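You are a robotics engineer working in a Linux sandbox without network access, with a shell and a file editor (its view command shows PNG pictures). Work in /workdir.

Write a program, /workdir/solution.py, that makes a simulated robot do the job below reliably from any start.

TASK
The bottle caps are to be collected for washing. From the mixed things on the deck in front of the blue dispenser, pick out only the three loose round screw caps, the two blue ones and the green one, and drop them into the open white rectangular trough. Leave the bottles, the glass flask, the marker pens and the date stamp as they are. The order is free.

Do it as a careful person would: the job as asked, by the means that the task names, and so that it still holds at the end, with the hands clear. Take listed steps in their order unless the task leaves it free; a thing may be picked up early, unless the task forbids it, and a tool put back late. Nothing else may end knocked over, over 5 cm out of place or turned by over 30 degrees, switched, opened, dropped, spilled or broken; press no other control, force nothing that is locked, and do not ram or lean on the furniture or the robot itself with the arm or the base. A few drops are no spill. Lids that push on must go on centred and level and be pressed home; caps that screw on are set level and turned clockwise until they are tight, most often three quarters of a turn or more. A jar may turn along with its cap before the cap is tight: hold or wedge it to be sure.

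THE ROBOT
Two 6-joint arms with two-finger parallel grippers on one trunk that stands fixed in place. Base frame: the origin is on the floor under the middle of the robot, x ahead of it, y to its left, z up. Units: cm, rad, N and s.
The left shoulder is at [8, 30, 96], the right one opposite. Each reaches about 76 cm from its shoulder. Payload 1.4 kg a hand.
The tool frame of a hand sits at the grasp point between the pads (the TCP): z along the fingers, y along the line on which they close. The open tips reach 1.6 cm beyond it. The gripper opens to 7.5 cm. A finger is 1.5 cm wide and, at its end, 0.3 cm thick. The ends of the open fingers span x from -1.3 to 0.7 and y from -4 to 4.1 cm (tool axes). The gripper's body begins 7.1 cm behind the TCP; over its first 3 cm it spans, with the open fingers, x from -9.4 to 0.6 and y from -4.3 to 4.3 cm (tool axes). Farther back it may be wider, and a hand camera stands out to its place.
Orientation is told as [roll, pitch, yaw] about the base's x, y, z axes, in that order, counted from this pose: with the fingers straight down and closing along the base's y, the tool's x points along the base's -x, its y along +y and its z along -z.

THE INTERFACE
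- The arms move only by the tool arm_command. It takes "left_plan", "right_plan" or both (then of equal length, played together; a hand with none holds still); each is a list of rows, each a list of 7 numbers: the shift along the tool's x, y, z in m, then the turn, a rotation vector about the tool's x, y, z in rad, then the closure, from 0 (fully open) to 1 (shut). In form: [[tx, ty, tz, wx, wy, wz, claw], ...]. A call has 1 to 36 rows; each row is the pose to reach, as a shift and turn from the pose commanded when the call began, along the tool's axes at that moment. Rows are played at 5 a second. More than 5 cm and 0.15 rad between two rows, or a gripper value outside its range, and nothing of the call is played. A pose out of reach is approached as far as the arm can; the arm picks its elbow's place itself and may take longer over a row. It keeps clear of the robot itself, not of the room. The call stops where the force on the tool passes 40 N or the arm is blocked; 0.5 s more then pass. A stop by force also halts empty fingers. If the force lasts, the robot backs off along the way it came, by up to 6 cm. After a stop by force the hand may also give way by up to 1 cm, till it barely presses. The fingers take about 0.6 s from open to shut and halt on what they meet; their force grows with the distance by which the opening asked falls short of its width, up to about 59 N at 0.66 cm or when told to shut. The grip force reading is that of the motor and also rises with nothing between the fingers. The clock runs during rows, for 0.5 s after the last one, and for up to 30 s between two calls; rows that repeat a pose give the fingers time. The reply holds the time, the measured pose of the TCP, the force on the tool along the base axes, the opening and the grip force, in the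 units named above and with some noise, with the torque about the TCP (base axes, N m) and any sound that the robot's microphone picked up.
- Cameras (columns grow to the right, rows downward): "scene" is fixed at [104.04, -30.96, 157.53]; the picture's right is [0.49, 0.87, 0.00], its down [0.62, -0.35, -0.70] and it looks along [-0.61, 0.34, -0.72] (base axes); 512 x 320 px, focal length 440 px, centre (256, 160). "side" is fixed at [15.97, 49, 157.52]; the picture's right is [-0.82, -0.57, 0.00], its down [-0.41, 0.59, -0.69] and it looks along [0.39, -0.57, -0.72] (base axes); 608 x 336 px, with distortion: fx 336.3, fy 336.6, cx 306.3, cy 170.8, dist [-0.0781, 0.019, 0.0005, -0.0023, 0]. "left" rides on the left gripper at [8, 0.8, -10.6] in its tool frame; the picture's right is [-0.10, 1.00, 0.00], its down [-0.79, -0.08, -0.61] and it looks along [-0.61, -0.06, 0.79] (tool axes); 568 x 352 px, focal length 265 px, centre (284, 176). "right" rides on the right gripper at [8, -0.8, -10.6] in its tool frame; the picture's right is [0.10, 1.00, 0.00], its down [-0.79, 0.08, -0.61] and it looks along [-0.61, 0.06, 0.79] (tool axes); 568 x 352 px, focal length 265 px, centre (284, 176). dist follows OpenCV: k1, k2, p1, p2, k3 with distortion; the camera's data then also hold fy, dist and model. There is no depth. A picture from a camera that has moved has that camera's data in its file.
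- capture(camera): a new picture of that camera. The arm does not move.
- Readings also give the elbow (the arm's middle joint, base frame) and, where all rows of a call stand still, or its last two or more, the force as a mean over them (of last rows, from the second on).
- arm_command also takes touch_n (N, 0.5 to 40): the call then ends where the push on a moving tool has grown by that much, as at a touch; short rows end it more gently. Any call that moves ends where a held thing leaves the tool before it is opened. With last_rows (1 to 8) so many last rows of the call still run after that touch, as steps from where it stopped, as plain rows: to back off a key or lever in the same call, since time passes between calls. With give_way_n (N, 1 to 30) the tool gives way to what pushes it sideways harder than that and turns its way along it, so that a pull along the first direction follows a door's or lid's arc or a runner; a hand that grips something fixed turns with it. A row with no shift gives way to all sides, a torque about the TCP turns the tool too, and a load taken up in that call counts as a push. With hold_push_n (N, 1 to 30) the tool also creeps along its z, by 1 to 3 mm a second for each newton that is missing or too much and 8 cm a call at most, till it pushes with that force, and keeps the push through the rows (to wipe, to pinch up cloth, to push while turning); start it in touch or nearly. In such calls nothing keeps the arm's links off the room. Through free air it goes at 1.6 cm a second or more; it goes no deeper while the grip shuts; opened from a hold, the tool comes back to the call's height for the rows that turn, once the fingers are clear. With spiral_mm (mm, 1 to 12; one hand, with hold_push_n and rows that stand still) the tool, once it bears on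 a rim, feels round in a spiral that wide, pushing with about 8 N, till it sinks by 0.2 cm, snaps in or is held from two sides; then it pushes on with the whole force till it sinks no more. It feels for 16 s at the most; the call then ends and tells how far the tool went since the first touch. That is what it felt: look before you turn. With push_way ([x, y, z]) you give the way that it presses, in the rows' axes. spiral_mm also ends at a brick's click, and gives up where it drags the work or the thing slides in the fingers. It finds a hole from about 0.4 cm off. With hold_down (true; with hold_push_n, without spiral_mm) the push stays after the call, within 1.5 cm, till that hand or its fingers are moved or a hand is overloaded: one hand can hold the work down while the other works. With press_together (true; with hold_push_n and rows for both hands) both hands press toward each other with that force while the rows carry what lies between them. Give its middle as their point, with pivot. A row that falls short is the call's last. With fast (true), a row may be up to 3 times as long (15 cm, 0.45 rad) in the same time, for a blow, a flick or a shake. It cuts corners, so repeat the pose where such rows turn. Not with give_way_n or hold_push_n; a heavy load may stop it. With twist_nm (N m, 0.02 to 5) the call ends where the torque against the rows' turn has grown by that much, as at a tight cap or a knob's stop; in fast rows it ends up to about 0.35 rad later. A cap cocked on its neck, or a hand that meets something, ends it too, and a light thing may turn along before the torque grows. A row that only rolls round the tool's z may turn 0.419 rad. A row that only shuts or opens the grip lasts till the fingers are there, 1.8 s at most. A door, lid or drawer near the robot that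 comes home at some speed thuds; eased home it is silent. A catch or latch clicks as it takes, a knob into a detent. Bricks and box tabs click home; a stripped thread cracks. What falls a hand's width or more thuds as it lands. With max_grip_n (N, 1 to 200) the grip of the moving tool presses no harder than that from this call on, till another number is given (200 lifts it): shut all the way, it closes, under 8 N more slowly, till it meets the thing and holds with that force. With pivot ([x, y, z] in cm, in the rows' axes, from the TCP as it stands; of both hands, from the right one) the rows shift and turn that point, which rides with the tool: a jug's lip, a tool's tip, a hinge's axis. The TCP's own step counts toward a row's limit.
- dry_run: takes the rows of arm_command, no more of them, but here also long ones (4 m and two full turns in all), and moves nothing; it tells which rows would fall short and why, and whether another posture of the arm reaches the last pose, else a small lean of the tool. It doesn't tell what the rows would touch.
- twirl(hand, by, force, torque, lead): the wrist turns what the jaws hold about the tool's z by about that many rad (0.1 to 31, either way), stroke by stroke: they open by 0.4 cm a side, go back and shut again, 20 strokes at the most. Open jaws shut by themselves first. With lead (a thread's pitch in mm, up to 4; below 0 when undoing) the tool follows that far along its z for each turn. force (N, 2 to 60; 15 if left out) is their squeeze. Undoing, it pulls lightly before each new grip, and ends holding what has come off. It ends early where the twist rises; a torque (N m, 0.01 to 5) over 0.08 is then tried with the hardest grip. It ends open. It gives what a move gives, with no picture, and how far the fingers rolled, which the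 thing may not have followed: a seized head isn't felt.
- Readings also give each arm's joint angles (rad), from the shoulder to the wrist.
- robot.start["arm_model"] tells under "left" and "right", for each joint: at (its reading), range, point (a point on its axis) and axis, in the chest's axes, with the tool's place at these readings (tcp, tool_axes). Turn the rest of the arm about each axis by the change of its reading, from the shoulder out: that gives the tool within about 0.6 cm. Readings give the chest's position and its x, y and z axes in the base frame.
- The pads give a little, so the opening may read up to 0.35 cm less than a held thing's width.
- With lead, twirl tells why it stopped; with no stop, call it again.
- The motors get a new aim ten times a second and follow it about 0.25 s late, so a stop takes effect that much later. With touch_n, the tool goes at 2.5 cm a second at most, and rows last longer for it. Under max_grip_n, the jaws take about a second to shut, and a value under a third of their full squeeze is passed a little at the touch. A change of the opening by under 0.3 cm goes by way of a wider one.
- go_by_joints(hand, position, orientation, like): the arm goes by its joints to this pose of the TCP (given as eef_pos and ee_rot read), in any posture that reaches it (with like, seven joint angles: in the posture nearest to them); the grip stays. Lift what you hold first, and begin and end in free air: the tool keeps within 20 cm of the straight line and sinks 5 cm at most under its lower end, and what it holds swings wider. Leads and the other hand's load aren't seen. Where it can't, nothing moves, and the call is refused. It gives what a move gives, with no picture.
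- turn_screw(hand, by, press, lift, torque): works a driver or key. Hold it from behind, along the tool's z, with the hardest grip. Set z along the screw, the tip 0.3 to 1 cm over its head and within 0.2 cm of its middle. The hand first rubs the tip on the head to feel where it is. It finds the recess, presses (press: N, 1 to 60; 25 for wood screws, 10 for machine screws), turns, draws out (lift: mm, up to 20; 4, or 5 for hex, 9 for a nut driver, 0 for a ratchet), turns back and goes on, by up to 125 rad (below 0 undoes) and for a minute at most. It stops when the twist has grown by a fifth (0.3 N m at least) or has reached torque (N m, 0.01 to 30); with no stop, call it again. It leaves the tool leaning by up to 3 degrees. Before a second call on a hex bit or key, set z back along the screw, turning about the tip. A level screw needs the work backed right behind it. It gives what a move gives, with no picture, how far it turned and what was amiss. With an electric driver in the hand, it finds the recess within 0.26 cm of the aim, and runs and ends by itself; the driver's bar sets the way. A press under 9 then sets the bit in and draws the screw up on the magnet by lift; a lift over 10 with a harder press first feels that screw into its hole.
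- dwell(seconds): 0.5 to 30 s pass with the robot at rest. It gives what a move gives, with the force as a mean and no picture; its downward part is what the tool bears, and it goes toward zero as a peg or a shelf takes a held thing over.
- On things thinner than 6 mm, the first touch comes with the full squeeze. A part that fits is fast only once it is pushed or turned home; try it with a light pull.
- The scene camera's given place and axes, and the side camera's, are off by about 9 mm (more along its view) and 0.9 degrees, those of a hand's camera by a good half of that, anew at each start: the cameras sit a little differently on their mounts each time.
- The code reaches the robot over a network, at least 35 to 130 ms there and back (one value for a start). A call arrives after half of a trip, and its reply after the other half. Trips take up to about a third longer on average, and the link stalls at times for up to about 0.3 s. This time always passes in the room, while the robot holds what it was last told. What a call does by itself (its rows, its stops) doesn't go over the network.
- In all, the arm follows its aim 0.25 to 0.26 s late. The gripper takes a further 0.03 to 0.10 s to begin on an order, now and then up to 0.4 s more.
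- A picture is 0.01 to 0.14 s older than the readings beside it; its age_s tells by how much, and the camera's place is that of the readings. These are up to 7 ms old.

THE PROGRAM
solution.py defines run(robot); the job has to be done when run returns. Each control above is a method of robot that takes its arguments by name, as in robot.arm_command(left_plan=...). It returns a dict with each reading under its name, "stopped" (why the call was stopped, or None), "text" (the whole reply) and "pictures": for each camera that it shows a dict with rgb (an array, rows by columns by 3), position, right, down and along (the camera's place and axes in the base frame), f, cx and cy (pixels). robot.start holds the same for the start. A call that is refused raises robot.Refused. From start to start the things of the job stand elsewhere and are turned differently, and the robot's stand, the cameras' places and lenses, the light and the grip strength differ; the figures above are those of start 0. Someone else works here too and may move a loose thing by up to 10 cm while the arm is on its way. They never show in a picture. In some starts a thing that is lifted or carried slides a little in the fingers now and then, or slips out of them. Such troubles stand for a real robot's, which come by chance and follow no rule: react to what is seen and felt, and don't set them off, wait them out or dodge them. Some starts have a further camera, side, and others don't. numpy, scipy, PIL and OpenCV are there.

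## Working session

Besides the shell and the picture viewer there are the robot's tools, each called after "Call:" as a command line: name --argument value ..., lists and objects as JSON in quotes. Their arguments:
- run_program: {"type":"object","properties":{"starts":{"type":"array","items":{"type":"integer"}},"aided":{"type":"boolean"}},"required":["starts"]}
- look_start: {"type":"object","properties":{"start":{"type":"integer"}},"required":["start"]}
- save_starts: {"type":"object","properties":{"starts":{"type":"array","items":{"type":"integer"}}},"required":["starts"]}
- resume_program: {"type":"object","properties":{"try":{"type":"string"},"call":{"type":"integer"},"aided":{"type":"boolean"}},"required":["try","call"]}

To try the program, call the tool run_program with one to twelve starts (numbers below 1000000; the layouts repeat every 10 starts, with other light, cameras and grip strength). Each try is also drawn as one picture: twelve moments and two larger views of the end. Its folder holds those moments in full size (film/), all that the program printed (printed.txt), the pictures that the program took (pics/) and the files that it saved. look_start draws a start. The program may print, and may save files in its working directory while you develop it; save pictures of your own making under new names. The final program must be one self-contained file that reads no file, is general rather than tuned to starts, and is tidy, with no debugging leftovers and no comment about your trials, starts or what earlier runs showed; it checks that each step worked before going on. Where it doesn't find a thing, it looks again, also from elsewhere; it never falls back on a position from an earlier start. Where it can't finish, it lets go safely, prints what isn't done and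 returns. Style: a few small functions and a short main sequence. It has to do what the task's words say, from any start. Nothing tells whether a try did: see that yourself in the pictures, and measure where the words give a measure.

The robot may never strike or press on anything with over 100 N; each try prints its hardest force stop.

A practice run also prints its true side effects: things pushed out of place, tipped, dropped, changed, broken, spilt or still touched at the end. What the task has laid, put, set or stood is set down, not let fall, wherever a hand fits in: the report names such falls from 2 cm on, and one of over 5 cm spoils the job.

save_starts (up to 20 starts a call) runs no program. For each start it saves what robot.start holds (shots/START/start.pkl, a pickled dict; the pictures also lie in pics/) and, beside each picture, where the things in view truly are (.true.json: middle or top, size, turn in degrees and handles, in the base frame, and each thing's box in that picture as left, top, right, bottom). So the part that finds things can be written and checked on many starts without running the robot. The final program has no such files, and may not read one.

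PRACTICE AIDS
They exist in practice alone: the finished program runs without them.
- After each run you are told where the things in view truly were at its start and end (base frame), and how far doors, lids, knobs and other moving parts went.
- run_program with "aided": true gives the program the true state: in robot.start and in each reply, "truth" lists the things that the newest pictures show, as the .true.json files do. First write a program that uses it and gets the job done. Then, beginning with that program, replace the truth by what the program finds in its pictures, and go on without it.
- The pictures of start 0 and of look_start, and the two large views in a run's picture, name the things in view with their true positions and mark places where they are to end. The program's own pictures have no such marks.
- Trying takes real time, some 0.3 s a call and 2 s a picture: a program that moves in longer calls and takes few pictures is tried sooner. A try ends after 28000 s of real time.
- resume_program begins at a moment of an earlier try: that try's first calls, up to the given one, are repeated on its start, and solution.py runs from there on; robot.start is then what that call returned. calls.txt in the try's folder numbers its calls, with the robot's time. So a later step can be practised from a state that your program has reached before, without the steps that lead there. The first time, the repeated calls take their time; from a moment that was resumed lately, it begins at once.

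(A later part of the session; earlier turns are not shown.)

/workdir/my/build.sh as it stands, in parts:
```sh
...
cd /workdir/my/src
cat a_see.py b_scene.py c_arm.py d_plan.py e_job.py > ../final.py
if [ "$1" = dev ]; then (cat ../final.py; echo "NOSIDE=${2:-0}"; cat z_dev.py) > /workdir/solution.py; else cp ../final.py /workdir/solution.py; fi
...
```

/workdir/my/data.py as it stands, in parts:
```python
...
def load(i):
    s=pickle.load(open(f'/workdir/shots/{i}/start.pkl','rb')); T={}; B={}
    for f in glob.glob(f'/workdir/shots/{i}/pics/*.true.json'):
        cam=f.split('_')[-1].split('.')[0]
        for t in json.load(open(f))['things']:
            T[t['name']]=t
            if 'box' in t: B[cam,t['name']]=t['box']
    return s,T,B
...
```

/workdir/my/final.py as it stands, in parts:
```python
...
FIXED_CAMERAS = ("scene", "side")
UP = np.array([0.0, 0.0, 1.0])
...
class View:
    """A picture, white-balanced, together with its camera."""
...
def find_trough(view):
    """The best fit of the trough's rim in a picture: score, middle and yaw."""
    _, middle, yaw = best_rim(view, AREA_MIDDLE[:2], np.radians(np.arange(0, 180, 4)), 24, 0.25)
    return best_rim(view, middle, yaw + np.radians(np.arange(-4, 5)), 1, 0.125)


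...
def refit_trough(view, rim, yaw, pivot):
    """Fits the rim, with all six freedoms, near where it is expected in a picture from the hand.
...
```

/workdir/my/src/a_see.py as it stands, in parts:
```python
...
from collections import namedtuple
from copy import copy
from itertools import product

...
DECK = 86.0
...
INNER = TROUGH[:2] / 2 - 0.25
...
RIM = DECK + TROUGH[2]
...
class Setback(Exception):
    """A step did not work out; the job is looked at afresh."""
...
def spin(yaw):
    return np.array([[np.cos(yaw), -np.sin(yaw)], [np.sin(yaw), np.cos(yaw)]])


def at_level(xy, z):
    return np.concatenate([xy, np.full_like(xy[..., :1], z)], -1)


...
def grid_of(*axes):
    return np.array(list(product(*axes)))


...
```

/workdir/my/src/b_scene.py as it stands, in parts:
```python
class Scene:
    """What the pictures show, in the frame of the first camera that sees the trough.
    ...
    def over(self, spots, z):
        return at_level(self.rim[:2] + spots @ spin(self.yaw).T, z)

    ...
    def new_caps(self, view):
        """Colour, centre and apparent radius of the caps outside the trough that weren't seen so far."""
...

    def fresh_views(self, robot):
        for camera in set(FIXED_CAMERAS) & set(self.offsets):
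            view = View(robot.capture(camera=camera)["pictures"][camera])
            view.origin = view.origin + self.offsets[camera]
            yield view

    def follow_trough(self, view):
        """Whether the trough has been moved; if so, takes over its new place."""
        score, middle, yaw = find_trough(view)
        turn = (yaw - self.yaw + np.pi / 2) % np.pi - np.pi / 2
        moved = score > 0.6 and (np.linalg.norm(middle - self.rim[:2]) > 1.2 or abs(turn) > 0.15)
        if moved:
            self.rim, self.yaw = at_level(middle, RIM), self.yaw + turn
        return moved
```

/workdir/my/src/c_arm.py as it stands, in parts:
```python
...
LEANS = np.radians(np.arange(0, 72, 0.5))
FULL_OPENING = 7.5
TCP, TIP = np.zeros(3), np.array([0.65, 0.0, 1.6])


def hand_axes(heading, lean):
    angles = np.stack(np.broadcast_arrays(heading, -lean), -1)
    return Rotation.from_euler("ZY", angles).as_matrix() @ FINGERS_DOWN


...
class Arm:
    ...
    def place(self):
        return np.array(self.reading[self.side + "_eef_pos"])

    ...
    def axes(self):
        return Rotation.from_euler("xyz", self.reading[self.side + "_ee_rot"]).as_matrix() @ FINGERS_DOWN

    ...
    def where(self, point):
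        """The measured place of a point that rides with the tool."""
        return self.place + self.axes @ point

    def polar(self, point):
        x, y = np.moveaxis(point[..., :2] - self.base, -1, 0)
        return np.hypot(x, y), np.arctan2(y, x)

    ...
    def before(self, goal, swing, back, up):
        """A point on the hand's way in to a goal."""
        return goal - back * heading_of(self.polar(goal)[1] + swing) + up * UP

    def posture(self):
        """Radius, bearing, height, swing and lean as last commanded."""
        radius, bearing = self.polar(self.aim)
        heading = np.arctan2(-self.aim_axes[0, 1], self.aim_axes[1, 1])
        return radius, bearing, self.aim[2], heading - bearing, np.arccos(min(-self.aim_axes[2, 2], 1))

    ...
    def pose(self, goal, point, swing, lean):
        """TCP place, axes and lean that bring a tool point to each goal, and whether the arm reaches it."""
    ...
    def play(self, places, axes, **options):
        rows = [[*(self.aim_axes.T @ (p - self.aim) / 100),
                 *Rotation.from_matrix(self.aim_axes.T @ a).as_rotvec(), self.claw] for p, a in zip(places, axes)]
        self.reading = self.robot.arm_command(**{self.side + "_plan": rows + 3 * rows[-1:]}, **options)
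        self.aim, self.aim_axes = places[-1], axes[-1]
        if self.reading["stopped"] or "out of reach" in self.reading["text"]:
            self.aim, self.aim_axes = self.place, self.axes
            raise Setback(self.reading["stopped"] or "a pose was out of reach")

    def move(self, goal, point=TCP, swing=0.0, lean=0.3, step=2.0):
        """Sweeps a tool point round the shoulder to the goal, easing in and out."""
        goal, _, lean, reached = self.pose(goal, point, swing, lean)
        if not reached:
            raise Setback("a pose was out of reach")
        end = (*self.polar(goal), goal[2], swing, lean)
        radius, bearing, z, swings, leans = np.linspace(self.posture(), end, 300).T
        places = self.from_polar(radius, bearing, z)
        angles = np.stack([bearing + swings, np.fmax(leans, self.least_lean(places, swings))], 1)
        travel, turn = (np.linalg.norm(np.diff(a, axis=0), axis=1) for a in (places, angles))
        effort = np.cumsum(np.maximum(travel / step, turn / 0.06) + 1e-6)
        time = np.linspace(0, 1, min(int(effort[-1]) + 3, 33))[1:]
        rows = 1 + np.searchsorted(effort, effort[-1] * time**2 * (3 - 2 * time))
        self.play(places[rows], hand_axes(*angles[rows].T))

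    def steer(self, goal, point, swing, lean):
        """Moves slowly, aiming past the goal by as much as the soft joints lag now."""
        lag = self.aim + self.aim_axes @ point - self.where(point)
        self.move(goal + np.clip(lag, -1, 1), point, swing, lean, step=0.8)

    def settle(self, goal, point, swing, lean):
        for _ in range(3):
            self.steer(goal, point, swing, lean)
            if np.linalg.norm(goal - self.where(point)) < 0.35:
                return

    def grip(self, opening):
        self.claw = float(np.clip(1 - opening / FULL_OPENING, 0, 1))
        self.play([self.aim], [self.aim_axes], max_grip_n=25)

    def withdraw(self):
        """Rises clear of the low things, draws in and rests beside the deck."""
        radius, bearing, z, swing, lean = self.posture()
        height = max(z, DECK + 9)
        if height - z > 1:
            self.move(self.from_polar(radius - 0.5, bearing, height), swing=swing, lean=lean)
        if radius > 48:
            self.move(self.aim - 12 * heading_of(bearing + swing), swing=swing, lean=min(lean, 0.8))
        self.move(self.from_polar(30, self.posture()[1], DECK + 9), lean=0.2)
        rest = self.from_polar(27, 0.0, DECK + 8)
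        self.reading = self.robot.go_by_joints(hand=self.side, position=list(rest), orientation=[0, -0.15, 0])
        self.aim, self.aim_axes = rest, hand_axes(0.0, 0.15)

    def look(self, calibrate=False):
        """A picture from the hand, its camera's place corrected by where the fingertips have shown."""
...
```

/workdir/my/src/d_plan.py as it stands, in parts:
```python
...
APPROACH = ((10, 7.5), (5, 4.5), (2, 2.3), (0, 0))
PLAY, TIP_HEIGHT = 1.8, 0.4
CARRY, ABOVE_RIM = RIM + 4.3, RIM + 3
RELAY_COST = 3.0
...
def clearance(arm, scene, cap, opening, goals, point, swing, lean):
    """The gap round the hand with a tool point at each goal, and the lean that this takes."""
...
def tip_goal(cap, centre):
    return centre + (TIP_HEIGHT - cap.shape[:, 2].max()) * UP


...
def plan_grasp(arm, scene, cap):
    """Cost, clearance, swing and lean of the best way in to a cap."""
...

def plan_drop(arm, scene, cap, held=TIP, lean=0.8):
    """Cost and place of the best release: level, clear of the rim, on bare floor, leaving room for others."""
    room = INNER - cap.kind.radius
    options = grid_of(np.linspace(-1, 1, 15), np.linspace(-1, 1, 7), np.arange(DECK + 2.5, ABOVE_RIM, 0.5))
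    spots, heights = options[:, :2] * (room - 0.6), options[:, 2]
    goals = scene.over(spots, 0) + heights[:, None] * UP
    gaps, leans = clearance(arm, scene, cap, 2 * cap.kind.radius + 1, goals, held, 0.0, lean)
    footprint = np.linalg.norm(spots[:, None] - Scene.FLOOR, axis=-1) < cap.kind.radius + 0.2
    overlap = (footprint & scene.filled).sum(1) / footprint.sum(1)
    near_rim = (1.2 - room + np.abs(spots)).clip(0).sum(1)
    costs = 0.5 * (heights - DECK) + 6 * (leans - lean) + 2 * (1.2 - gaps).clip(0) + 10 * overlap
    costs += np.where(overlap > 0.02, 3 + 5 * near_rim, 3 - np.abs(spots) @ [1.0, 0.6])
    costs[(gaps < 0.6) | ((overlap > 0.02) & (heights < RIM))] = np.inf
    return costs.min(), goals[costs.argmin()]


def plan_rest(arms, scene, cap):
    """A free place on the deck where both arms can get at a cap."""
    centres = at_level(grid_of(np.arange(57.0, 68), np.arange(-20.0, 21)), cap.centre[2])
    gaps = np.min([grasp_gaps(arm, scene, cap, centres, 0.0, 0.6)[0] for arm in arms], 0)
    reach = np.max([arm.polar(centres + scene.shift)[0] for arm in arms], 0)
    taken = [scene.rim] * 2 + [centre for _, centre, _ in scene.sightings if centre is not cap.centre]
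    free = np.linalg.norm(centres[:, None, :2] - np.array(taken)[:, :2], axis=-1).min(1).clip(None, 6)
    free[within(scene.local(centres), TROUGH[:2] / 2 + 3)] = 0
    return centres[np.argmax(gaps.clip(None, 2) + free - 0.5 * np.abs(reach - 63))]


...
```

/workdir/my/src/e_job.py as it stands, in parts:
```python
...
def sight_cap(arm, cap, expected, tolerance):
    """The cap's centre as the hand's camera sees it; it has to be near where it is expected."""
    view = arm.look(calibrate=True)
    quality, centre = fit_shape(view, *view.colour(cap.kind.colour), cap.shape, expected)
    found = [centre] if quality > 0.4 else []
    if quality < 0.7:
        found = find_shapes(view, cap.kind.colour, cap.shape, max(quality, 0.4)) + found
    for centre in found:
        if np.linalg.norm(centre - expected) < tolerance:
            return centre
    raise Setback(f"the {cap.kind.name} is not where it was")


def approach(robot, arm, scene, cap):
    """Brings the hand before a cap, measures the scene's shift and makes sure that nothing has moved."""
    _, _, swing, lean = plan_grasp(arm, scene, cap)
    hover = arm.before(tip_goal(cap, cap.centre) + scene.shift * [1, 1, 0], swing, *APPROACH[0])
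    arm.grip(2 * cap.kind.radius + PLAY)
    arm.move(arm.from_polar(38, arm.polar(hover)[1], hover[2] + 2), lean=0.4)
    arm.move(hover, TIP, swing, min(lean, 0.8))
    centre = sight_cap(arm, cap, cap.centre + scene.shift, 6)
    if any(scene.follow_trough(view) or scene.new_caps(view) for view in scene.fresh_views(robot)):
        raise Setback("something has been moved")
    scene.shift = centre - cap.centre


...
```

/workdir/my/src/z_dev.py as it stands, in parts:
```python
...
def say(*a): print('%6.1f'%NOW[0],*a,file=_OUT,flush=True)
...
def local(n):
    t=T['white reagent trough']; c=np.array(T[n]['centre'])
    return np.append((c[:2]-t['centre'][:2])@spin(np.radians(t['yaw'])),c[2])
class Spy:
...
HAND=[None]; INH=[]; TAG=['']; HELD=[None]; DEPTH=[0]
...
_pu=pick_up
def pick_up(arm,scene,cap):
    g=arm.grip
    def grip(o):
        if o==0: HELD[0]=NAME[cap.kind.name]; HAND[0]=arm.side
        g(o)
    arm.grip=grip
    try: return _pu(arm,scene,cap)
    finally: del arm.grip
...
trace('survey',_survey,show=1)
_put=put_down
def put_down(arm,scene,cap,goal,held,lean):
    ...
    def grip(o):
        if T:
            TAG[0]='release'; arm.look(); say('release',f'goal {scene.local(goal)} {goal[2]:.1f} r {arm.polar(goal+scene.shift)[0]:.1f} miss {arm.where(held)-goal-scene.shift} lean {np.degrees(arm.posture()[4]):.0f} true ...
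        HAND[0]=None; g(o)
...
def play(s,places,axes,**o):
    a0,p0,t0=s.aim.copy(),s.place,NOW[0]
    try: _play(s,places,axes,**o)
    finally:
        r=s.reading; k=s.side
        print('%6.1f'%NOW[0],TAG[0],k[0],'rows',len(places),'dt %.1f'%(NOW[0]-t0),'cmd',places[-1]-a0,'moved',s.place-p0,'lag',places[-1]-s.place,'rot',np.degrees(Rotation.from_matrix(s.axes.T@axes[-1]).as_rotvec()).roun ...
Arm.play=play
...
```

```bash
cd /workdir && cat > my/z2.py <<'E'
import sys,cv2,pickle,glob
sys.path.insert(0,'my')
from final import *
from multiprocessing import Pool
def f(d):
    L=pickle.load(open(d+'/log.pkl','rb')); ref={}; out={}
    for l in L[:60]:
        if l['cam'] not in FIXED_CAMERAS: continue
        s,m,y=find_trough(View(l['pic']))
        if l['tag']=='survey': ref[l['cam']]=m
        out.setdefault((l['cam'],l['tag'][:5]),[]).append('%.2f%s'%(s,'' if np.linalg.norm(m-ref[l['cam']])<1.2 else '!'))
    return d[-2:]+' '+' | '.join(f"{k[0]} {k[1]} {' '.join(v[:4])}" for k,v in sorted(out.items()))
print('\n'.join(Pool(2).map(f,sorted(glob.glob('runs/014_start*')))))
E
time OMP_NUM_THREADS=1 python3 my/z2.py
```

```text
10 scene appro 0.92 0.92 0.52 | scene sight 0.75 0.55 0.51 | scene surve 0.92 0.92 0.91 0.87 | side appro 0.80 0.80 0.80 | side sight 0.72 0.77 0.77 | side surve 0.81 0.81 0.78 0.78
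11 scene appro 0.97 0.97 0.97 | scene sight 0.97 0.82 0.82 | scene surve 0.97 0.97 0.97 0.97 | side appro 0.70 0.76 0.80 | side sight 0.32! 0.52 0.58 | side surve 0.68 0.76 0.79 0.76
12 scene appro 0.82 0.85 0.81 | scene sight 0.41 0.66 0.65 | scene surve 0.82 0.85 0.81 0.80 | side appro 0.94 0.92 0.91 | side sight 0.84 0.82 0.81 | side surve 0.92 0.92 0.90 0.90
13 scene appro 0.68 0.69 0.74 0.74 | scene sight 0.57 0.61 0.59 | scene surve 0.72 0.71 0.74 0.74 | side appro 0.46 0.51 0.50 | side sight 0.39! 0.33! | side surve 0.37 0.35 0.51 0.51
14 scene appro 0.42! 0.74 0.72 0.72 | scene sight 0.56 0.62 0.60 | scene surve 0.73 0.73 0.72 0.72 | side appro 0.69 0.69 0.74 0.32! | side sight 0.34 0.40 0.51 | side surve 0.68 0.68 0.72 0.72
15 scene appro 0.82 0.81 0.79 0.76 | scene sight 0.67 0.59 0.69 | scene surve 0.80 0.80 0.80 0.78 | side appro 0.71 0.71 0.75 0.73 | side sight 0.53 0.61 0.65 | side surve 0.71 0.71 0.75 0.74
17 scene appro 0.84 0.85 0.87 0.90 | scene sight 0.77 0.84 0.85 | scene surve 0.85 0.84 0.86 0.90 | side appro 0.89 0.90 0.89 0.88 | side sight 0.58 0.59 0.58 | side surve 0.89 0.89 0.89 0.89
18 scene appro 0.86 0.86 0.86 | scene sight 0.68 0.82 0.72 | scene surve 0.86 0.87 0.87 0.82 | side appro 0.91 0.92 0.90 | side sight 0.85 0.90 0.87 | side surve 0.91 0.92 0.88 0.88
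19 scene appro 0.57 0.65 0.71 | scene sight 0.59 0.45 0.59 | scene surve 0.77 0.65 0.72 0.69 | side appro 0.91 0.87 0.92 | side sight 0.69 0.73 0.80 | side surve 0.87 0.87 0.89 0.90
26 scene appro 0.71 0.82 0.86 0.83 | scene sight 0.34! 0.63 0.39 0.60 | scene surve 0.84 0.80 0.86 0.85 | side appro 0.48 0.65 0.59 0.29! | side sight 0.45 0.44 0.49 0.35 | side surve 0.48 0.66 0.59 0.50
real	1m2.499s
user	1m24.497s
sys	0m22.352s
```

```bash
cd /workdir && cat > my/z2.py <<'E'
import sys,cv2,pickle,glob
sys.path.insert(0,'my')
from final import *
from multiprocessing import Pool
def f(d):
    L=pickle.load(open(d+'/log.pkl','rb')); out=[]; rng=np.random.default_rng(1)
    ks=[k for k,l in enumerate(L) if l['tag']=='sight_trough' and l['cam'] in('left','right') and L[k+1]['cam']==l['cam'] and L[k+1]['tag']==l['tag']][:3]
    for k in ks:
        t=L[k]['truth']['white reagent trough']; rim=np.array(t['centre'])+2*UP; yaw=np.radians(t['yaw'])
        for dist in (0,3,6):
            a=rng.uniform(0,6.28); off=dist*np.array([np.cos(a),np.sin(a),0])
            r=[refit_trough(View(L[j]['pic']),rim+off,yaw,rim) for j in (k,k+1)]
            out.append('%d:%.2f(%.1f)'%(dist,np.mean([x[0] for x in r]),np.linalg.norm((np.median([rim+off]+[x[1] for x in r],0)-rim)[:2])))
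    return d[-2:]+' '+' '.join(out)
print('\n'.join(Pool(2).map(f,sorted(glob.glob('runs/014_start*')))))
E
time OMP_NUM_THREADS=1 python3 my/z2.py
```

```text
10 0:0.57(1.4) 3:0.58(1.5) 6:0.19(6.0) 0:0.62(0.0) 3:0.60(0.7) 6:0.43(5.7) 0:0.60(0.6) 3:0.59(0.8) 6:0.53(1.4)
11 0:0.65(0.5) 3:0.64(0.4) 6:0.38(5.6) 0:0.56(0.9) 3:0.52(1.4) 6:0.41(2.9) 0:0.62(1.3) 3:0.60(1.3) 6:0.48(3.3)
12 0:0.61(0.2) 3:0.60(0.4) 6:0.41(6.0) 0:0.64(0.3) 3:0.61(0.4) 6:0.32(6.0) 0:0.66(0.6) 3:0.64(0.8) 6:0.65(0.7)
13 0:0.68(0.9) 3:0.69(1.1) 6:0.31(5.4) 0:0.72(1.0) 3:0.71(0.8) 6:0.61(0.6) 0:0.76(0.5) 3:0.74(0.5) 6:0.60(0.6)
14 0:0.57(0.8) 3:0.57(0.9) 6:0.48(4.3) 0:0.59(0.8) 3:0.59(0.8) 6:0.46(5.8) 0:0.53(1.0) 3:0.53(1.0) 6:0.41(1.6)
15 0:0.50(1.0) 3:0.46(3.5) 6:0.35(7.4) 0:0.62(0.8) 3:0.59(1.0) 6:0.46(2.0) 0:0.59(0.4) 3:0.59(0.5) 6:0.56(0.7)
17 0:0.60(1.7) 3:0.52(3.0) 6:0.39(5.3) 0:0.63(1.7) 3:0.57(1.6) 6:0.27(7.2) 0:0.68(1.6) 3:0.63(1.8) 6:0.66(2.0)
18 0:0.61(0.9) 3:0.61(1.0) 6:0.44(4.2) 0:0.54(0.7) 3:0.53(0.7) 6:0.33(5.3) 0:0.53(0.9) 3:0.52(0.8) 6:0.37(5.9)
19 0:0.51(0.6) 3:0.55(1.8) 6:0.52(6.0) 0:0.52(0.6) 3:0.45(0.6) 6:0.29(6.0) 0:0.57(0.4) 3:0.53(0.4) 6:0.43(3.5)
26 0:0.66(0.4) 3:0.65(0.4) 6:0.62(5.9) 0:0.59(0.4) 3:0.59(0.4) 6:0.26(6.5) 0:0.65(0.4) 3:0.65(0.7) 6:0.49(6.0)
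real	0m50.242s
user	1m9.996s
sys	0m13.883s
```

```bash
cd /workdir && python3 - <<'E'
def sub(p,a,b,new):
    s=open(p).read(); i=s.index(a); j=s.index(b,i) if b else len(s); open(p,'w').write(s[:i]+new+s[j:])
def rep(p,a,b):
    s=open(p).read(); assert a in s,a; open(p,'w').write(s.replace(a,b))
B,C,D,E=['my/src/'+n for n in('b_scene.py','c_arm.py','d_plan.py','e_job.py')]
sub(B,'    def fresh_views',None,'''    def fresh_views(self, robot):
        views = []
        for camera in FIXED_CAMERAS:
            if camera in self.offsets:
                views.append(View(robot.capture(camera=camera)["pictures"][camera]))
                views[-1].origin += self.offsets[camera]
        return views

    def follow_trough(self, views):
        """Whether these views show the trough, and whether it has been moved; if so, takes over its place."""
        score, middle, yaw = max(map(find_trough, views), key=lambda fit: fit[0], default=(0, None, 0))
        if score < 0.47:
            return False, False
        turn = (yaw - self.yaw + np.pi / 2) % np.pi - np.pi / 2
        moved = np.linalg.norm(middle - self.rim[:2]) > 1.2 or abs(turn) > 0.15
        if moved:
            self.rim, self.yaw = at_level(middle, RIM), self.yaw + turn
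        return True, moved
''')
rep(C,'''            self.aim, self.aim_axes = self.place, self.axes
            raise Setback(self.reading["stopped"] or "a pose was out of reach")
''','''            self.aim, self.aim_axes = self.place, self.axes
        if self.reading["stopped"]:
            raise Setback(self.reading["stopped"])
''')
rep(C,'''        goal, _, lean, reached = self.pose(goal, point, swing, lean)
        if not reached:
            raise Setback("a pose was out of reach")
''','''        goal, _, lean, _ = self.pose(goal, point, swing, lean)
''')
sub(C,'    def steer','    def grip','''    def steer(self, goal, point, swing, lean):
        """Takes up a part of what is left of the way to a goal; the soft joints tend to overshoot."""
        aimed = self.aim + self.aim_axes @ point
        self.move(aimed + 0.6 * (goal - self.where(point)).clip(-1.5, 1.5), point, swing, lean, SLOW)

    def settle(self, goal, point, lean):
        """Brings a tool point to a goal slowly, and makes sure that it has got there."""
        def miss():
            return np.linalg.norm((goal - self.where(point)) / [0.35, 0.35, 0.9])

        self.move(goal, point, 0.0, lean, SLOW)
        for _ in range(3):
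            if miss() > 1:
                self.steer(goal, point, 0.0, lean)
        if miss() > 2.5:
            raise Setback(f"the {self.side} hand did not get where it should")

''')
rep(C,'FULL_OPENING = 7.5\n','FULL_OPENING = 7.5\nSLOW, STEADY, BRISK = 0.8, 1.3, 2.0\n')
rep(C,'step=2.0','step=BRISK')
rep(C,'''        self.reading = self.robot.go_by_joints(hand=self.side, position=list(rest), orientation=[0, -0.15, 0])
        self.aim, self.aim_axes = rest, hand_axes(0.0, 0.15)
''','''        with suppress(self.robot.Refused):
            self.reading = self.robot.go_by_joints(hand=self.side, position=list(rest), orientation=[0, -0.15, 0])
            self.aim, self.aim_axes = rest, hand_axes(0.0, 0.15)
''')
rep('my/src/a_see.py','from copy import copy\n','from contextlib import suppress\nfrom copy import copy\n')
rep(D,'PLAY, TIP_HEIGHT = 1.8, 0.4','PLAY, TIP_HEIGHT = 1.8, 0.3')
rep(D,'CARRY, ABOVE_RIM = RIM + 4.3, RIM + 3','CARRY, ABOVE_RIM = RIM + 4.3, RIM + 2')
sub(D,'def plan_drop','def plan_rest','''def plan_drop(arm, scene, cap, held=TIP, lean=0.8):
    """Cost and place of the best release: level, clear of the rim, on bare floor, leaving room for others."""
    room, levels = INNER - cap.kind.radius, np.linspace(ABOVE_RIM, RIM - 1, 7)
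    options = grid_of(np.linspace(-1, 1, 15), np.linspace(-1, 1, 7), levels)
    spots, heights = options[:, :2] * (room - 0.65), options[:, 2]
    goals = scene.over(spots, 0) + heights[:, None] * UP
    gaps, leans = clearance(arm, scene, cap, 2 * cap.kind.radius + 1, goals, held, 0.0, lean)
    gaps, tilts = np.minimum.accumulate(gaps.reshape(-1, len(levels)), 1).ravel(), leans - lean
    footprint = np.linalg.norm(spots[:, None] - Scene.FLOOR, axis=-1) < cap.kind.radius + 0.2
    overlap = (footprint & scene.filled).sum(1) / footprint.sum(1)
    near_rim = (1.2 - room + np.abs(spots)).clip(0).sum(1)
    costs = 0.6 * (heights - DECK) + 3 * tilts + 16 * tilts**2 + 2 * (1.2 - gaps).clip(0) + 10 * overlap
    costs += np.where(overlap > 0.02, 3 + 5 * near_rim, 3 - np.abs(spots) @ [1.0, 0.6])
    costs[(gaps < 0.6) | ((overlap > 0.02) & (heights < RIM))] = np.inf
    return costs.min(), goals[costs.argmin()]


''')
rep(E,'found = [centre] if quality > 0.4 else []','found = [centre] if quality > 0.2 else []')
rep(E,'''    if any(scene.follow_trough(view) or scene.new_caps(view) for view in scene.fresh_views(robot)):
''','''    views = scene.fresh_views(robot)
    if scene.follow_trough(views)[1] or any(map(scene.new_caps, views)):
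''')
sub(E,'def pick_up','def run','''def reach_round(arm, cap, centre, swing, lean):
    """Steers the open fingers round a cap by sight. Gives the cap's centre."""
    def miss():
        offset = tip_goal(cap, centre) - arm.where(TIP)
        ahead, aside = offset[:2] @ spin(arm.polar(centre)[1] + swing)
        return max(abs(ahead) / 0.35, abs(aside) / 0.55, abs(offset[2]) / 0.35)

    for back, up in APPROACH[1:]:
        arm.move(arm.before(tip_goal(cap, centre), swing, back, up), TIP, swing, lean, SLOW)
        centre = sight_cap(arm, cap, centre, 2)
    for _ in range(5):
        if miss() > 1:
            arm.steer(tip_goal(cap, centre), TIP, swing, lean)
            centre = sight_cap(arm, cap, centre, 2)
    if miss() > 2:
        raise Setback(f"the fingers did not come round the {cap.kind.name}")
    return centre


def pick_up(arm, scene, cap):
    """Grips a cap and lifts it. Gives its place in the tool, and the hand's lean."""
    _, gap, swing, lean = plan_grasp(arm, scene, cap)
    if gap < -0.7:
        raise Setback(f"the {arm.side} hand can't get at the {cap.kind.name}")
    centre = reach_round(arm, cap, cap.centre + scene.shift, swing, lean)
    scene.shift = centre - cap.centre
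    held, lean = arm.axes.T @ (centre - arm.place) * [1, 0, 1], arm.posture()[4]
    arm.grip(0)
    if arm.opening < 2 * cap.kind.radius - 0.3:
        raise Setback(f"the {cap.kind.name} was not gripped across its middle")
    for back, up in ((0.5, 2.5), (5, CARRY - cap.centre[2])):
        arm.move(arm.before(centre, swing, back, up), held, swing, lean, STEADY)
    return held, lean


def sight_trough(robot, arm, scene, held, lean):
    """Carries the cap up to the trough and measures the scene's shift there."""
    for _ in range(3):
        expected, fits = scene.rim + scene.shift, []
        for back in (9, 5):
            arm.move(arm.before(expected, 0.0, back, CARRY - RIM), held, 0.0, min(lean, 0.8), STEADY)
            fits.append(refit_trough(arm.look(), expected, scene.yaw, arm.where(held)))
        seen, moved = scene.follow_trough(scene.fresh_views(robot))
        if not moved and (seen or np.mean([score for score, _ in fits]) > 0.5):
            scene.shift = np.median([expected] + [rim for _, rim in fits], 0) - scene.rim
            return
    raise Setback("the trough is not where it was")


def lower(arm, goal, held, lean):
    """Brings the held cap down to a goal from above."""
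    above = at_level(goal[:2], max(goal[2], ABOVE_RIM))
    arm.settle(above, held, lean)
    if goal[2] < above[2]:
        arm.settle(goal, held, lean)


def deliver(robot, arms, arm, scene, cap, held, lean):
    """Lowers the held cap into the trough, or else onto the deck where both arms can reach it."""
    try:
        costs = {other: plan_drop(other, scene, cap, held, lean)[0] for other in arms}
        if costs[arm] < min(costs.values()) + RELAY_COST:
            sight_trough(robot, arm, scene, held, lean)
            cost, goal = plan_drop(arm, scene, cap, held, lean)
            if np.isfinite(cost):
                return lower(arm, goal + scene.shift, held, lean)
    except Setback as setback:
        if arm.opening < 1:
            raise
        print(f"Setting the {cap.kind.name} down: {setback}")
        arm.move(arm.before(arm.where(held), 0.0, 3, CARRY - arm.where(held)[2]), held, 0.0, lean, SLOW)
    goal = plan_rest(arms, scene, cap) + scene.shift
    arm.move(at_level(goal[:2], CARRY), held, 0.0, lean, STEADY)
    lower(arm, goal + 0.2 * UP, held, lean)


def collect(robot, arms, arm, scene, cap):
    approach(robot, arm, scene, cap)
    try:
        deliver(robot, arms, arm, scene, cap, *pick_up(arm, scene, cap))
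    finally:
        if arm.claw == 1:
            arm.grip(2 * cap.kind.radius + 0.9)


''')
s=open(E).read()
s=s.replace('''    above = at_level(goal[:2], max(goal[2], ABOVE_RIM))
    arm.settle(above, held, lean)
    if goal[2] < above[2]:
        arm.settle(goal, held, lean)
''','''    if goal[2] < ABOVE_RIM:
        arm.settle(at_level(goal[:2], ABOVE_RIM) + scene.shift, held, lean)
    arm.settle(goal + scene.shift, held, lean)
''').replace('def lower(arm, goal','def lower(arm, scene, goal').replace('lower(arm, goal + scene.shift,','lower(arm, scene, goal,').replace('''    goal = plan_rest(arms, scene, cap) + scene.shift
    arm.move(at_level(goal[:2], CARRY), held, 0.0, lean, STEADY)
    lower(arm, goal + 0.2''','''    goal = plan_rest(arms, scene, cap)
    arm.move(at_level(goal[:2], CARRY) + scene.shift, held, 0.0, lean, STEADY)
    lower(arm, scene, goal + 0.2''')
open(E,'w').write(s)
sub('my/src/z_dev.py','_put=put_down','_play=','''_low=lower
def lower(arm,scene,goal,held,lean):
    try: _low(arm,scene,goal,held,lean)
    except Setback as e: say('lower SETBACK',e); raise
    HAND[0]=None; old=TAG[0]; TAG[0]='release'
    if T: arm.look()
    TAG[0]=old
    say('release',f'goal {scene.local(goal)} {goal[2]:.1f} r {arm.polar(goal+scene.shift)[0]:.1f} miss {arm.where(held)-goal-scene.shift} lean {np.degrees(arm.posture()[4]):.0f} w {arm.opening}',f'true local {local(HELD[0])} tilt {T[HELD[0]]["tilt"]} err {np.array(T[HELD[0]]["centre"])-T["white reagent trough"]["centre"]-(goal-scene.rim+2*UP)}' if T else '')
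''')
rep('my/src/z_dev.py',"'F',r[k+'_ft_force']","'w',s.opening,'F',r[k+'_ft_force']")
E
my/build.sh dev; python3 -c "import sys; sys.path.insert(0,'my'); import final"
```

```text
808 ../final.py
```

Call:
run_program --starts '[20,21,22,23,24,25,36,37,28,29]'

```text
start 20: the program ran to its end; ended at 164 s after 102 calls; force stops 0; side effects: none; picture: runs/016_start20/film.png
truly, at the start (base frame, cm): wide blue screw cap middle [63.0, 11.0, 87.0], turned 0.0 degrees; white reagent trough middle [66.7, -4.6, 88.0], turned -101.0 degrees; narrow blue screw cap middle [57.0, 1.0, 87.0], turned 0.0 degrees; sterile water bottle cap middle [68.0, -18.0, 86.8], turned 0.0 degrees; blue marker pen middle [57.0, -34.8, 86.9], turned 10.0 degrees; blue marker cap middle [57.9, -39.9, 86.9], turned 10.0 degrees; blue bottle middle [67.0, 25.4, 94.6], turned -99.0 degrees; black marker cap middle [75.2, -16.6, 86.9], turned 20.0 degrees; black marker pen middle [77.0, -21.5, 86.9], turned 20.0 degrees; tall glass flask middle [82.8, 27.7, 98.5], turned 0.0 degrees
truly, at the end (base frame, cm): wide blue screw cap middle [66.3, -0.7, 87.4], turned -9.0 degrees; white reagent trough middle [66.7, -4.6, 88.0], turned -101.0 degrees; narrow blue screw cap middle [64.3, -7.8, 87.4], turned -8.0 degrees; sterile water bottle cap middle [67.3, -4.8, 88.2], turned 2.0 degrees; blue marker pen middle [57.0, -34.8, 86.9], turned 10.0 degrees; blue marker cap middle [57.9, -39.9, 86.9], turned 10.0 degrees; blue bottle middle [67.0, 25.4, 94.6], turned -99.0 degrees; black marker cap middle [75.2, -16.6, 86.9], turned 20.0 degrees
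truly, parts that move: dispenser plate carrier slides from 0 (shut) to 148 (open) mm: 0 at the start, 0 to 0 on the way, 0 at the end; blue pump cover turns from 0 (shut) to 95 (open) degrees: -0 at the start, -0 to -0 on the way, -0 at the end
All three caps lie in the trough.

start 21: the program ran to its end; ended at 165 s after 101 calls; force stops 0; side effects: none; picture: runs/016_start21/film.png
truly, at the start (base frame, cm): wide blue screw cap middle [63.0, 11.0, 87.0], turned 0.0 degrees; white reagent trough middle [69.2, -6.5, 88.0], turned -162.0 degrees; narrow blue screw cap middle [57.0, 1.0, 87.0], turned 0.0 degrees; sterile water bottle cap middle [68.0, -18.0, 86.8], turned 0.0 degrees; blue marker pen middle [57.0, -34.8, 86.9], turned 10.0 degrees; blue marker cap middle [57.9, -39.9, 86.9], turned 10.0 degrees; blue bottle middle [71.4, 22.1, 94.6], turned 168.0 degrees; black marker cap middle [75.2, -16.6, 86.9], turned 20.0 degrees; black marker pen middle [77.0, -21.5, 86.9], turned 20.0 degrees; tall glass flask middle [82.8, 27.7, 98.5], turned 0.0 degrees
truly, at the end (base frame, cm): wide blue screw cap middle [66.4, -8.4, 87.4], turned -16.0 degrees; white reagent trough middle [69.2, -6.5, 88.0], turned -162.0 degrees; narrow blue screw cap middle [71.6, -7.3, 87.4], turned -12.0 degrees; sterile water bottle cap middle [68.7, -3.5, 88.3], turned 20.0 degrees; blue marker pen middle [57.0, -34.8, 86.9], turned 10.0 degrees; blue marker cap middle [57.9, -39.9, 86.9], turned 10.0 degrees; blue bottle middle [71.4, 22.1, 94.6], turned 168.0 degrees; black marker cap middle [75.2, -16.6, 86.9], turned 20.0 degrees
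truly, parts that move: dispenser plate carrier slides from 0 (shut) to 148 (open) mm: 0 at the start, 0 to 0 on the way, 0 at the end; blue pump cover turns from 0 (shut) to 95 (open) degrees: -0 at the start, -0 to -0 on the way, -0 at the end
All three caps lie in the trough.

start 22: the program ran to its end; ended at 171 s after 106 calls; force stops 0; side effects: none; picture: runs/016_start22/film.png
truly, at the start (base frame, cm): wide blue screw cap middle [63.0, 11.0, 87.0], turned 0.0 degrees; white reagent trough middle [69.2, -4.2, 88.0], turned 108.0 degrees; narrow blue screw cap middle [57.0, 1.0, 87.0], turned 0.0 degrees; sterile water bottle cap middle [68.0, -18.0, 86.8], turned 0.0 degrees; blue marker pen middle [57.0, -34.8, 86.9], turned 10.0 degrees; blue marker cap middle [57.9, -39.9, 86.9], turned 10.0 degrees; blue bottle middle [63.6, 28.1, 94.6], turned -33.0 degrees; small blue-capped bottle middle [74.8, 39.6, 90.6], turned 53.0 degrees; black marker cap middle [75.2, -16.6, 86.9], turned 20.0 degrees; black marker pen middle [77.0, -21.5, 86.9], turned 20.0 degrees; tall glass flask middle [82.8, 27.7, 98.5], turned 0.0 degrees
truly, at the end (base frame, cm): wide blue screw cap middle [68.1, -2.3, 87.4], turned -9.0 degrees; white reagent trough middle [69.2, -4.2, 88.0], turned 109.0 degrees; narrow blue screw cap middle [68.9, -8.0, 87.4], turned -19.0 degrees; sterile water bottle cap middle [72.3, -4.0, 88.3], turned -76.0 degrees; blue marker pen middle [57.0, -34.8, 86.9], turned 10.0 degrees; blue marker cap middle [57.9, -39.9, 86.9], turned 10.0 degrees; blue bottle middle [63.6, 28.1, 94.6], turned -33.0 degrees; small blue-capped bottle middle [74.8, 39.6, 90.6], turned 53.0 degrees; black marker cap middle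 [75.2, -16.6, 86.9], turned 20.0 degrees
truly, parts that move: dispenser plate carrier slides from 0 (shut) to 148 (open) mm: 0 at the start, 0 to 0 on the way, 0 at the end; blue pump cover turns from 0 (shut) to 95 (open) degrees: -0 at the start, -0 to -0 on the way, -0 at the end
All three caps lie in the trough.

start 23: the program ran to its end; ended at 215 s after 140 calls; force stops 0; side effects: none; picture: runs/016_start23/film.png
truly, at the start (base frame, cm): wide blue screw cap middle [68.0, 16.0, 87.0], turned 0.0 degrees; white reagent trough middle [73.2, 0.6, 88.0], turned -156.0 degrees; narrow blue screw cap middle [62.0, 6.0, 87.0], turned 0.0 degrees; sterile water bottle cap middle [73.0, -13.0, 86.8], turned 0.0 degrees; blue marker pen middle [62.0, -29.8, 86.9], turned 10.0 degrees; blue marker cap middle [62.9, -34.9, 86.9], turned 10.0 degrees; blue bottle middle [71.1, 24.4, 94.6], turned 176.0 degrees; black marker pen middle [82.0, -16.5, 86.9], turned 20.0 degrees; black marker cap middle [80.2, -11.6, 86.9], turned 20.0 degrees
truly, at the end (base frame, cm): wide blue screw cap middle [70.2, 0.8, 87.4], turned -57.0 degrees; white reagent trough middle [73.2, 0.6, 88.0], turned -156.0 degrees; narrow blue screw cap middle [76.4, 0.1, 88.5], turned 124.0 degrees; sterile water bottle cap middle [74.8, -1.2, 88.4], turned 108.0 degrees; blue marker pen middle [62.0, -29.8, 86.9], turned 10.0 degrees; blue marker cap middle [62.9, -34.9, 86.9], turned 10.0 degrees; blue bottle middle [71.1, 24.4, 94.6], turned 176.0 degrees
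truly, parts that move: dispenser plate carrier slides from 0 (shut) to 148 (open) mm: 0 at the start, 0 to 0 on the way, 0 at the end; blue pump cover turns from 0 (shut) to 95 (open) degrees: -0 at the start, -0 to -0 on the way, -0 at the end
Trying again: the fingers did not come round the green cap
All three caps lie in the trough.

start 24: the program ran to its end; ended at 219 s after 129 calls; force stops 0; side effects: none; picture: runs/016_start24/film.png
truly, at the start (base frame, cm): wide blue screw cap middle [68.0, 6.0, 87.0], turned 0.0 degrees; white reagent trough middle [71.8, -11.1, 88.0], turned 81.0 degrees; narrow blue screw cap middle [62.0, -4.0, 87.0], turned 0.0 degrees; sterile water bottle cap middle [73.0, -23.0, 86.8], turned 0.0 degrees; blue marker pen middle [62.0, -39.8, 86.9], turned 10.0 degrees; blue marker cap middle [62.9, -44.9, 86.9], turned 10.0 degrees; blue bottle middle [71.1, 18.4, 94.6], turned 94.0 degrees; black marker cap middle [80.2, -21.6, 86.9], turned 20.0 degrees; black marker pen middle [82.0, -26.5, 86.9], turned 20.0 degrees
truly, at the end (base frame, cm): wide blue screw cap middle [69.5, -14.5, 87.4], turned -31.0 degrees; white reagent trough middle [71.8, -11.1, 88.0], turned 81.0 degrees; narrow blue screw cap middle [70.8, -8.4, 87.4], turned -7.0 degrees; sterile water bottle cap middle [74.2, -10.7, 88.3], turned -97.0 degrees; blue marker pen middle [62.0, -39.8, 86.9], turned 10.0 degrees; blue marker cap middle [62.9, -44.9, 86.9], turned 10.0 degrees; blue bottle middle [71.1, 18.4, 94.6], turned 94.0 degrees
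truly, parts that move: dispenser plate carrier slides from 0 (shut) to 148 (open) mm: 0 at the start, 0 to 0 on the way, 0 at the end; blue pump cover turns from 0 (shut) to 95 (open) degrees: -0 at the start, -0 to -0 on the way, -0 at the end
All three caps lie in the trough.

start 25: the program ran to its end; ended at 166 s after 105 calls; force stops 0; side effects: none; picture: runs/016_start25/film.png
truly, at the start (base frame, cm): wide blue screw cap middle [63.0, 16.0, 87.0], turned 0.0 degrees; white reagent trough middle [68.4, 3.2, 88.0], turned 0.0 degrees; narrow blue screw cap middle [57.0, 6.0, 87.0], turned 0.0 degrees; sterile water bottle cap middle [68.0, -13.0, 86.8], turned 0.0 degrees; blue marker pen middle [57.0, -29.8, 86.9], turned 10.0 degrees; blue marker cap middle [57.9, -34.9, 86.9], turned 10.0 degrees; blue bottle middle [70.0, 25.1, 94.6], turned 36.0 degrees; small blue-capped bottle middle [72.8, 46.2, 90.6], turned -12.0 degrees; black marker pen middle [77.0, -16.5, 86.9], turned 20.0 degrees; black marker cap middle [75.2, -11.6, 86.9], turned 20.0 degrees; tall glass flask middle [82.8, 32.7, 98.5], turned 0.0 degrees; clear microplate middle [78.5, -45.0, 101.7], turned 0.0 degrees
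truly, at the end (base frame, cm): wide blue screw cap middle [64.7, 4.8, 87.4], turned -4.0 degrees; white reagent trough middle [68.4, 3.2, 88.0], turned 0.0 degrees; narrow blue screw cap middle [72.4, 3.4, 87.4], turned 10.0 degrees; sterile water bottle cap middle [67.9, 2.3, 87.2], turned 14.0 degrees; blue marker pen middle [57.0, -29.8, 86.9], turned 10.0 degrees; blue marker cap middle [57.9, -34.9, 86.9], turned 10.0 degrees; blue bottle middle [70.0, 25.1, 94.6], turned 36.0 degrees; small blue-capped bottle middle [72.8, 46.2, 90.6], turned -12.0 degrees
truly, parts that move: dispenser plate carrier slides from 0 (shut) to 148 (open) mm: 0 at the start, 0 to 0 on the way, 0 at the end; blue pump cover turns from 0 (shut) to 95 (open) degrees: -0 at the start, -0 to -0 on the way, -0 at the end
All three caps lie in the trough.

start 36: the program ran to its end; ended at 230 s after 141 calls; force stops 0; side effects: none; picture: runs/016_start36/film.png
truly, at the start (base frame, cm): wide blue screw cap middle [68.0, 11.0, 87.0], turned 0.0 degrees; white reagent trough middle [73.2, -4.1, 88.0], turned -119.0 degrees; narrow blue screw cap middle [62.0, 1.0, 87.0], turned 0.0 degrees; sterile water bottle cap middle [73.0, -18.0, 86.8], turned 0.0 degrees; blue marker pen middle [62.0, -34.8, 86.9], turned 10.0 degrees; blue marker cap middle [62.9, -39.9, 86.9], turned 10.0 degrees; blue bottle middle [74.1, 28.7, 94.6], turned 82.0 degrees; black marker cap middle [80.2, -16.6, 86.9], turned 20.0 degrees; black marker pen middle [82.0, -21.5, 86.9], turned 20.0 degrees
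truly, at the end (base frame, cm): wide blue screw cap middle [73.7, -5.2, 87.4], turned -25.0 degrees; white reagent trough middle [73.2, -4.1, 88.0], turned -119.0 degrees; narrow blue screw cap middle [70.7, -7.0, 88.5], turned -62.0 degrees; sterile water bottle cap middle [74.6, -1.1, 87.2], turned 17.0 degrees; blue marker pen middle [62.0, -34.8, 86.9], turned 10.0 degrees; blue marker cap middle [62.9, -39.9, 86.9], turned 10.0 degrees; blue bottle middle [74.1, 28.7, 94.6], turned 82.0 degrees
truly, parts that move: dispenser plate carrier slides from 0 (shut) to 148 (open) mm: 0 at the start, 0 to 0 on the way, 0 at the end; blue pump cover turns from 0 (shut) to 95 (open) degrees: -0 at the start, -0 to -0 on the way, -0 at the end
All three caps lie in the trough.

start 37: the program ran to its end; ended at 219 s after 132 calls; force stops 0; side effects: none; picture: runs/016_start37/film.png
truly, at the start (base frame, cm): wide blue screw cap middle [68.0, 6.0, 87.0], turned 0.0 degrees; white reagent trough middle [74.0, -6.8, 88.0], turned -150.0 degrees; narrow blue screw cap middle [62.0, -4.0, 87.0], turned 0.0 degrees; sterile water bottle cap middle [73.0, -23.0, 86.8], turned 0.0 degrees; blue marker pen middle [62.0, -39.8, 86.9], turned 10.0 degrees; blue marker cap middle [62.9, -44.9, 86.9], turned 10.0 degrees; blue bottle middle [75.2, 23.6, 94.6], turned 155.0 degrees; small blue-capped bottle middle [80.9, 34.6, 90.6], turned 127.0 degrees; black marker cap middle [80.2, -21.6, 86.9], turned 20.0 degrees; black marker pen middle [82.0, -26.5, 86.9], turned 20.0 degrees
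truly, at the end (base frame, cm): wide blue screw cap middle [70.5, -7.4, 87.4], turned -16.0 degrees; white reagent trough middle [74.0, -6.8, 88.0], turned -150.0 degrees; narrow blue screw cap middle [76.9, -4.2, 88.5], turned -71.0 degrees; sterile water bottle cap middle [74.5, -7.2, 88.2], turned 15.0 degrees; blue marker pen middle [62.0, -39.8, 86.9], turned 10.0 degrees; blue marker cap middle [62.9, -44.9, 86.9], turned 10.0 degrees; blue bottle middle [75.2, 23.6, 94.6], turned 155.0 degrees
truly, parts that move: dispenser plate carrier slides from 0 (shut) to 148 (open) mm: 0 at the start, 0 to 0 on the way, 0 at the end; blue pump cover turns from 0 (shut) to 95 (open) degrees: -0 at the start, -0 to -0 on the way, -0 at the end
All three caps lie in the trough.

start 28: the program ran to its end; ended at 168 s after 105 calls; force stops 0; side effects: none; picture: runs/016_start28/film.png
truly, at the start (base frame, cm): wide blue screw cap middle [63.0, 11.0, 87.0], turned 0.0 degrees; white reagent trough middle [68.3, -4.3, 88.0], turned -75.0 degrees; narrow blue screw cap middle [57.0, 1.0, 87.0], turned 0.0 degrees; sterile water bottle cap middle [68.0, -18.0, 86.8], turned 0.0 degrees; blue marker pen middle [57.0, -34.8, 86.9], turned 10.0 degrees; blue marker cap middle [57.9, -39.9, 86.9], turned 10.0 degrees; blue bottle middle [70.4, 22.4, 94.6], turned 89.0 degrees; black marker cap middle [75.2, -16.6, 86.9], turned 20.0 degrees; black marker pen middle [77.0, -21.5, 86.9], turned 20.0 degrees; tall glass flask middle [82.8, 27.7, 98.5], turned 0.0 degrees
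truly, at the end (base frame, cm): wide blue screw cap middle [66.0, -1.9, 87.4], turned -1.0 degrees; white reagent trough middle [68.4, -4.4, 88.0], turned -75.0 degrees; narrow blue screw cap middle [70.6, -6.4, 87.4], turned -113.0 degrees; sterile water bottle cap middle [67.3, -6.6, 88.2], turned 17.0 degrees; blue marker pen middle [57.0, -34.8, 86.9], turned 10.0 degrees; blue marker cap middle [57.9, -39.9, 86.9], turned 10.0 degrees; blue bottle middle [70.4, 22.4, 94.6], turned 89.0 degrees; black marker cap middle [75.2, -16.6, 86.9], turned 20.0 degrees
truly, parts that move: dispenser plate carrier slides from 0 (shut) to 148 (open) mm: 0 at the start, 0 to 0 on the way, 0 at the end; blue pump cover turns from 0 (shut) to 95 (open) degrees: -0 at the start, -0 to -0 on the way, -0 at the end
All three caps lie in the trough.

start 29: the program ran to its end; ended at 217 s after 137 calls; force stops 0; side effects: trough was pushed out of place; picture: runs/016_start29/film.png
truly, at the start (base frame, cm): wide blue screw cap middle [63.0, 6.0, 87.0], turned 0.0 degrees; white reagent trough middle [68.7, -6.0, 88.0], turned 34.0 degrees; narrow blue screw cap middle [57.0, -4.0, 87.0], turned 0.0 degrees; sterile water bottle cap middle [68.0, -23.0, 86.8], turned 0.0 degrees; blue marker pen middle [57.0, -39.8, 86.9], turned 10.0 degrees; blue marker cap middle [57.9, -44.9, 86.9], turned 10.0 degrees; blue bottle middle [64.4, 17.1, 94.6], turned 123.0 degrees; black marker cap middle [75.2, -21.6, 86.9], turned 20.0 degrees; black marker pen middle [77.0, -26.5, 86.9], turned 20.0 degrees; small blue-capped bottle middle [78.1, 36.8, 90.6], turned -101.0 degrees; tall glass flask middle [82.8, 22.7, 98.5], turned 0.0 degrees; date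 stamp middle [81.0, -14.0, 90.2], turned 0.0 degrees
truly, at the end (base frame, cm): wide blue screw cap middle [60.6, -16.1, 87.4], turned -36.0 degrees; white reagent trough middle [63.0, -13.3, 88.0], turned 29.0 degrees; narrow blue screw cap middle [65.1, -11.1, 87.4], turned -16.0 degrees; sterile water bottle cap middle [62.8, -14.1, 89.2], turned -13.0 degrees; blue marker pen middle [57.0, -39.8, 86.9], turned 10.0 degrees; blue marker cap middle [57.9, -44.9, 86.9], turned 10.0 degrees; blue bottle middle [64.4, 17.1, 94.6], turned 123.0 degrees; black marker cap middle [75.2, -21.6, 86.9], turned 20.0 degrees; black marker pen middle [77.0, -26.5, 86.9], turned 20.0 degrees
truly, parts that move: dispenser plate carrier slides from 0 (shut) to 148 (open) mm: 0 at the start, 0 to 0 on the way, 0 at the end; blue pump cover turns from 0 (shut) to 95 (open) degrees: -0 at the start, -0 to -0 on the way, -0 at the end
Trying again: the fingers did not come round the green cap
All three caps lie in the trough.
```

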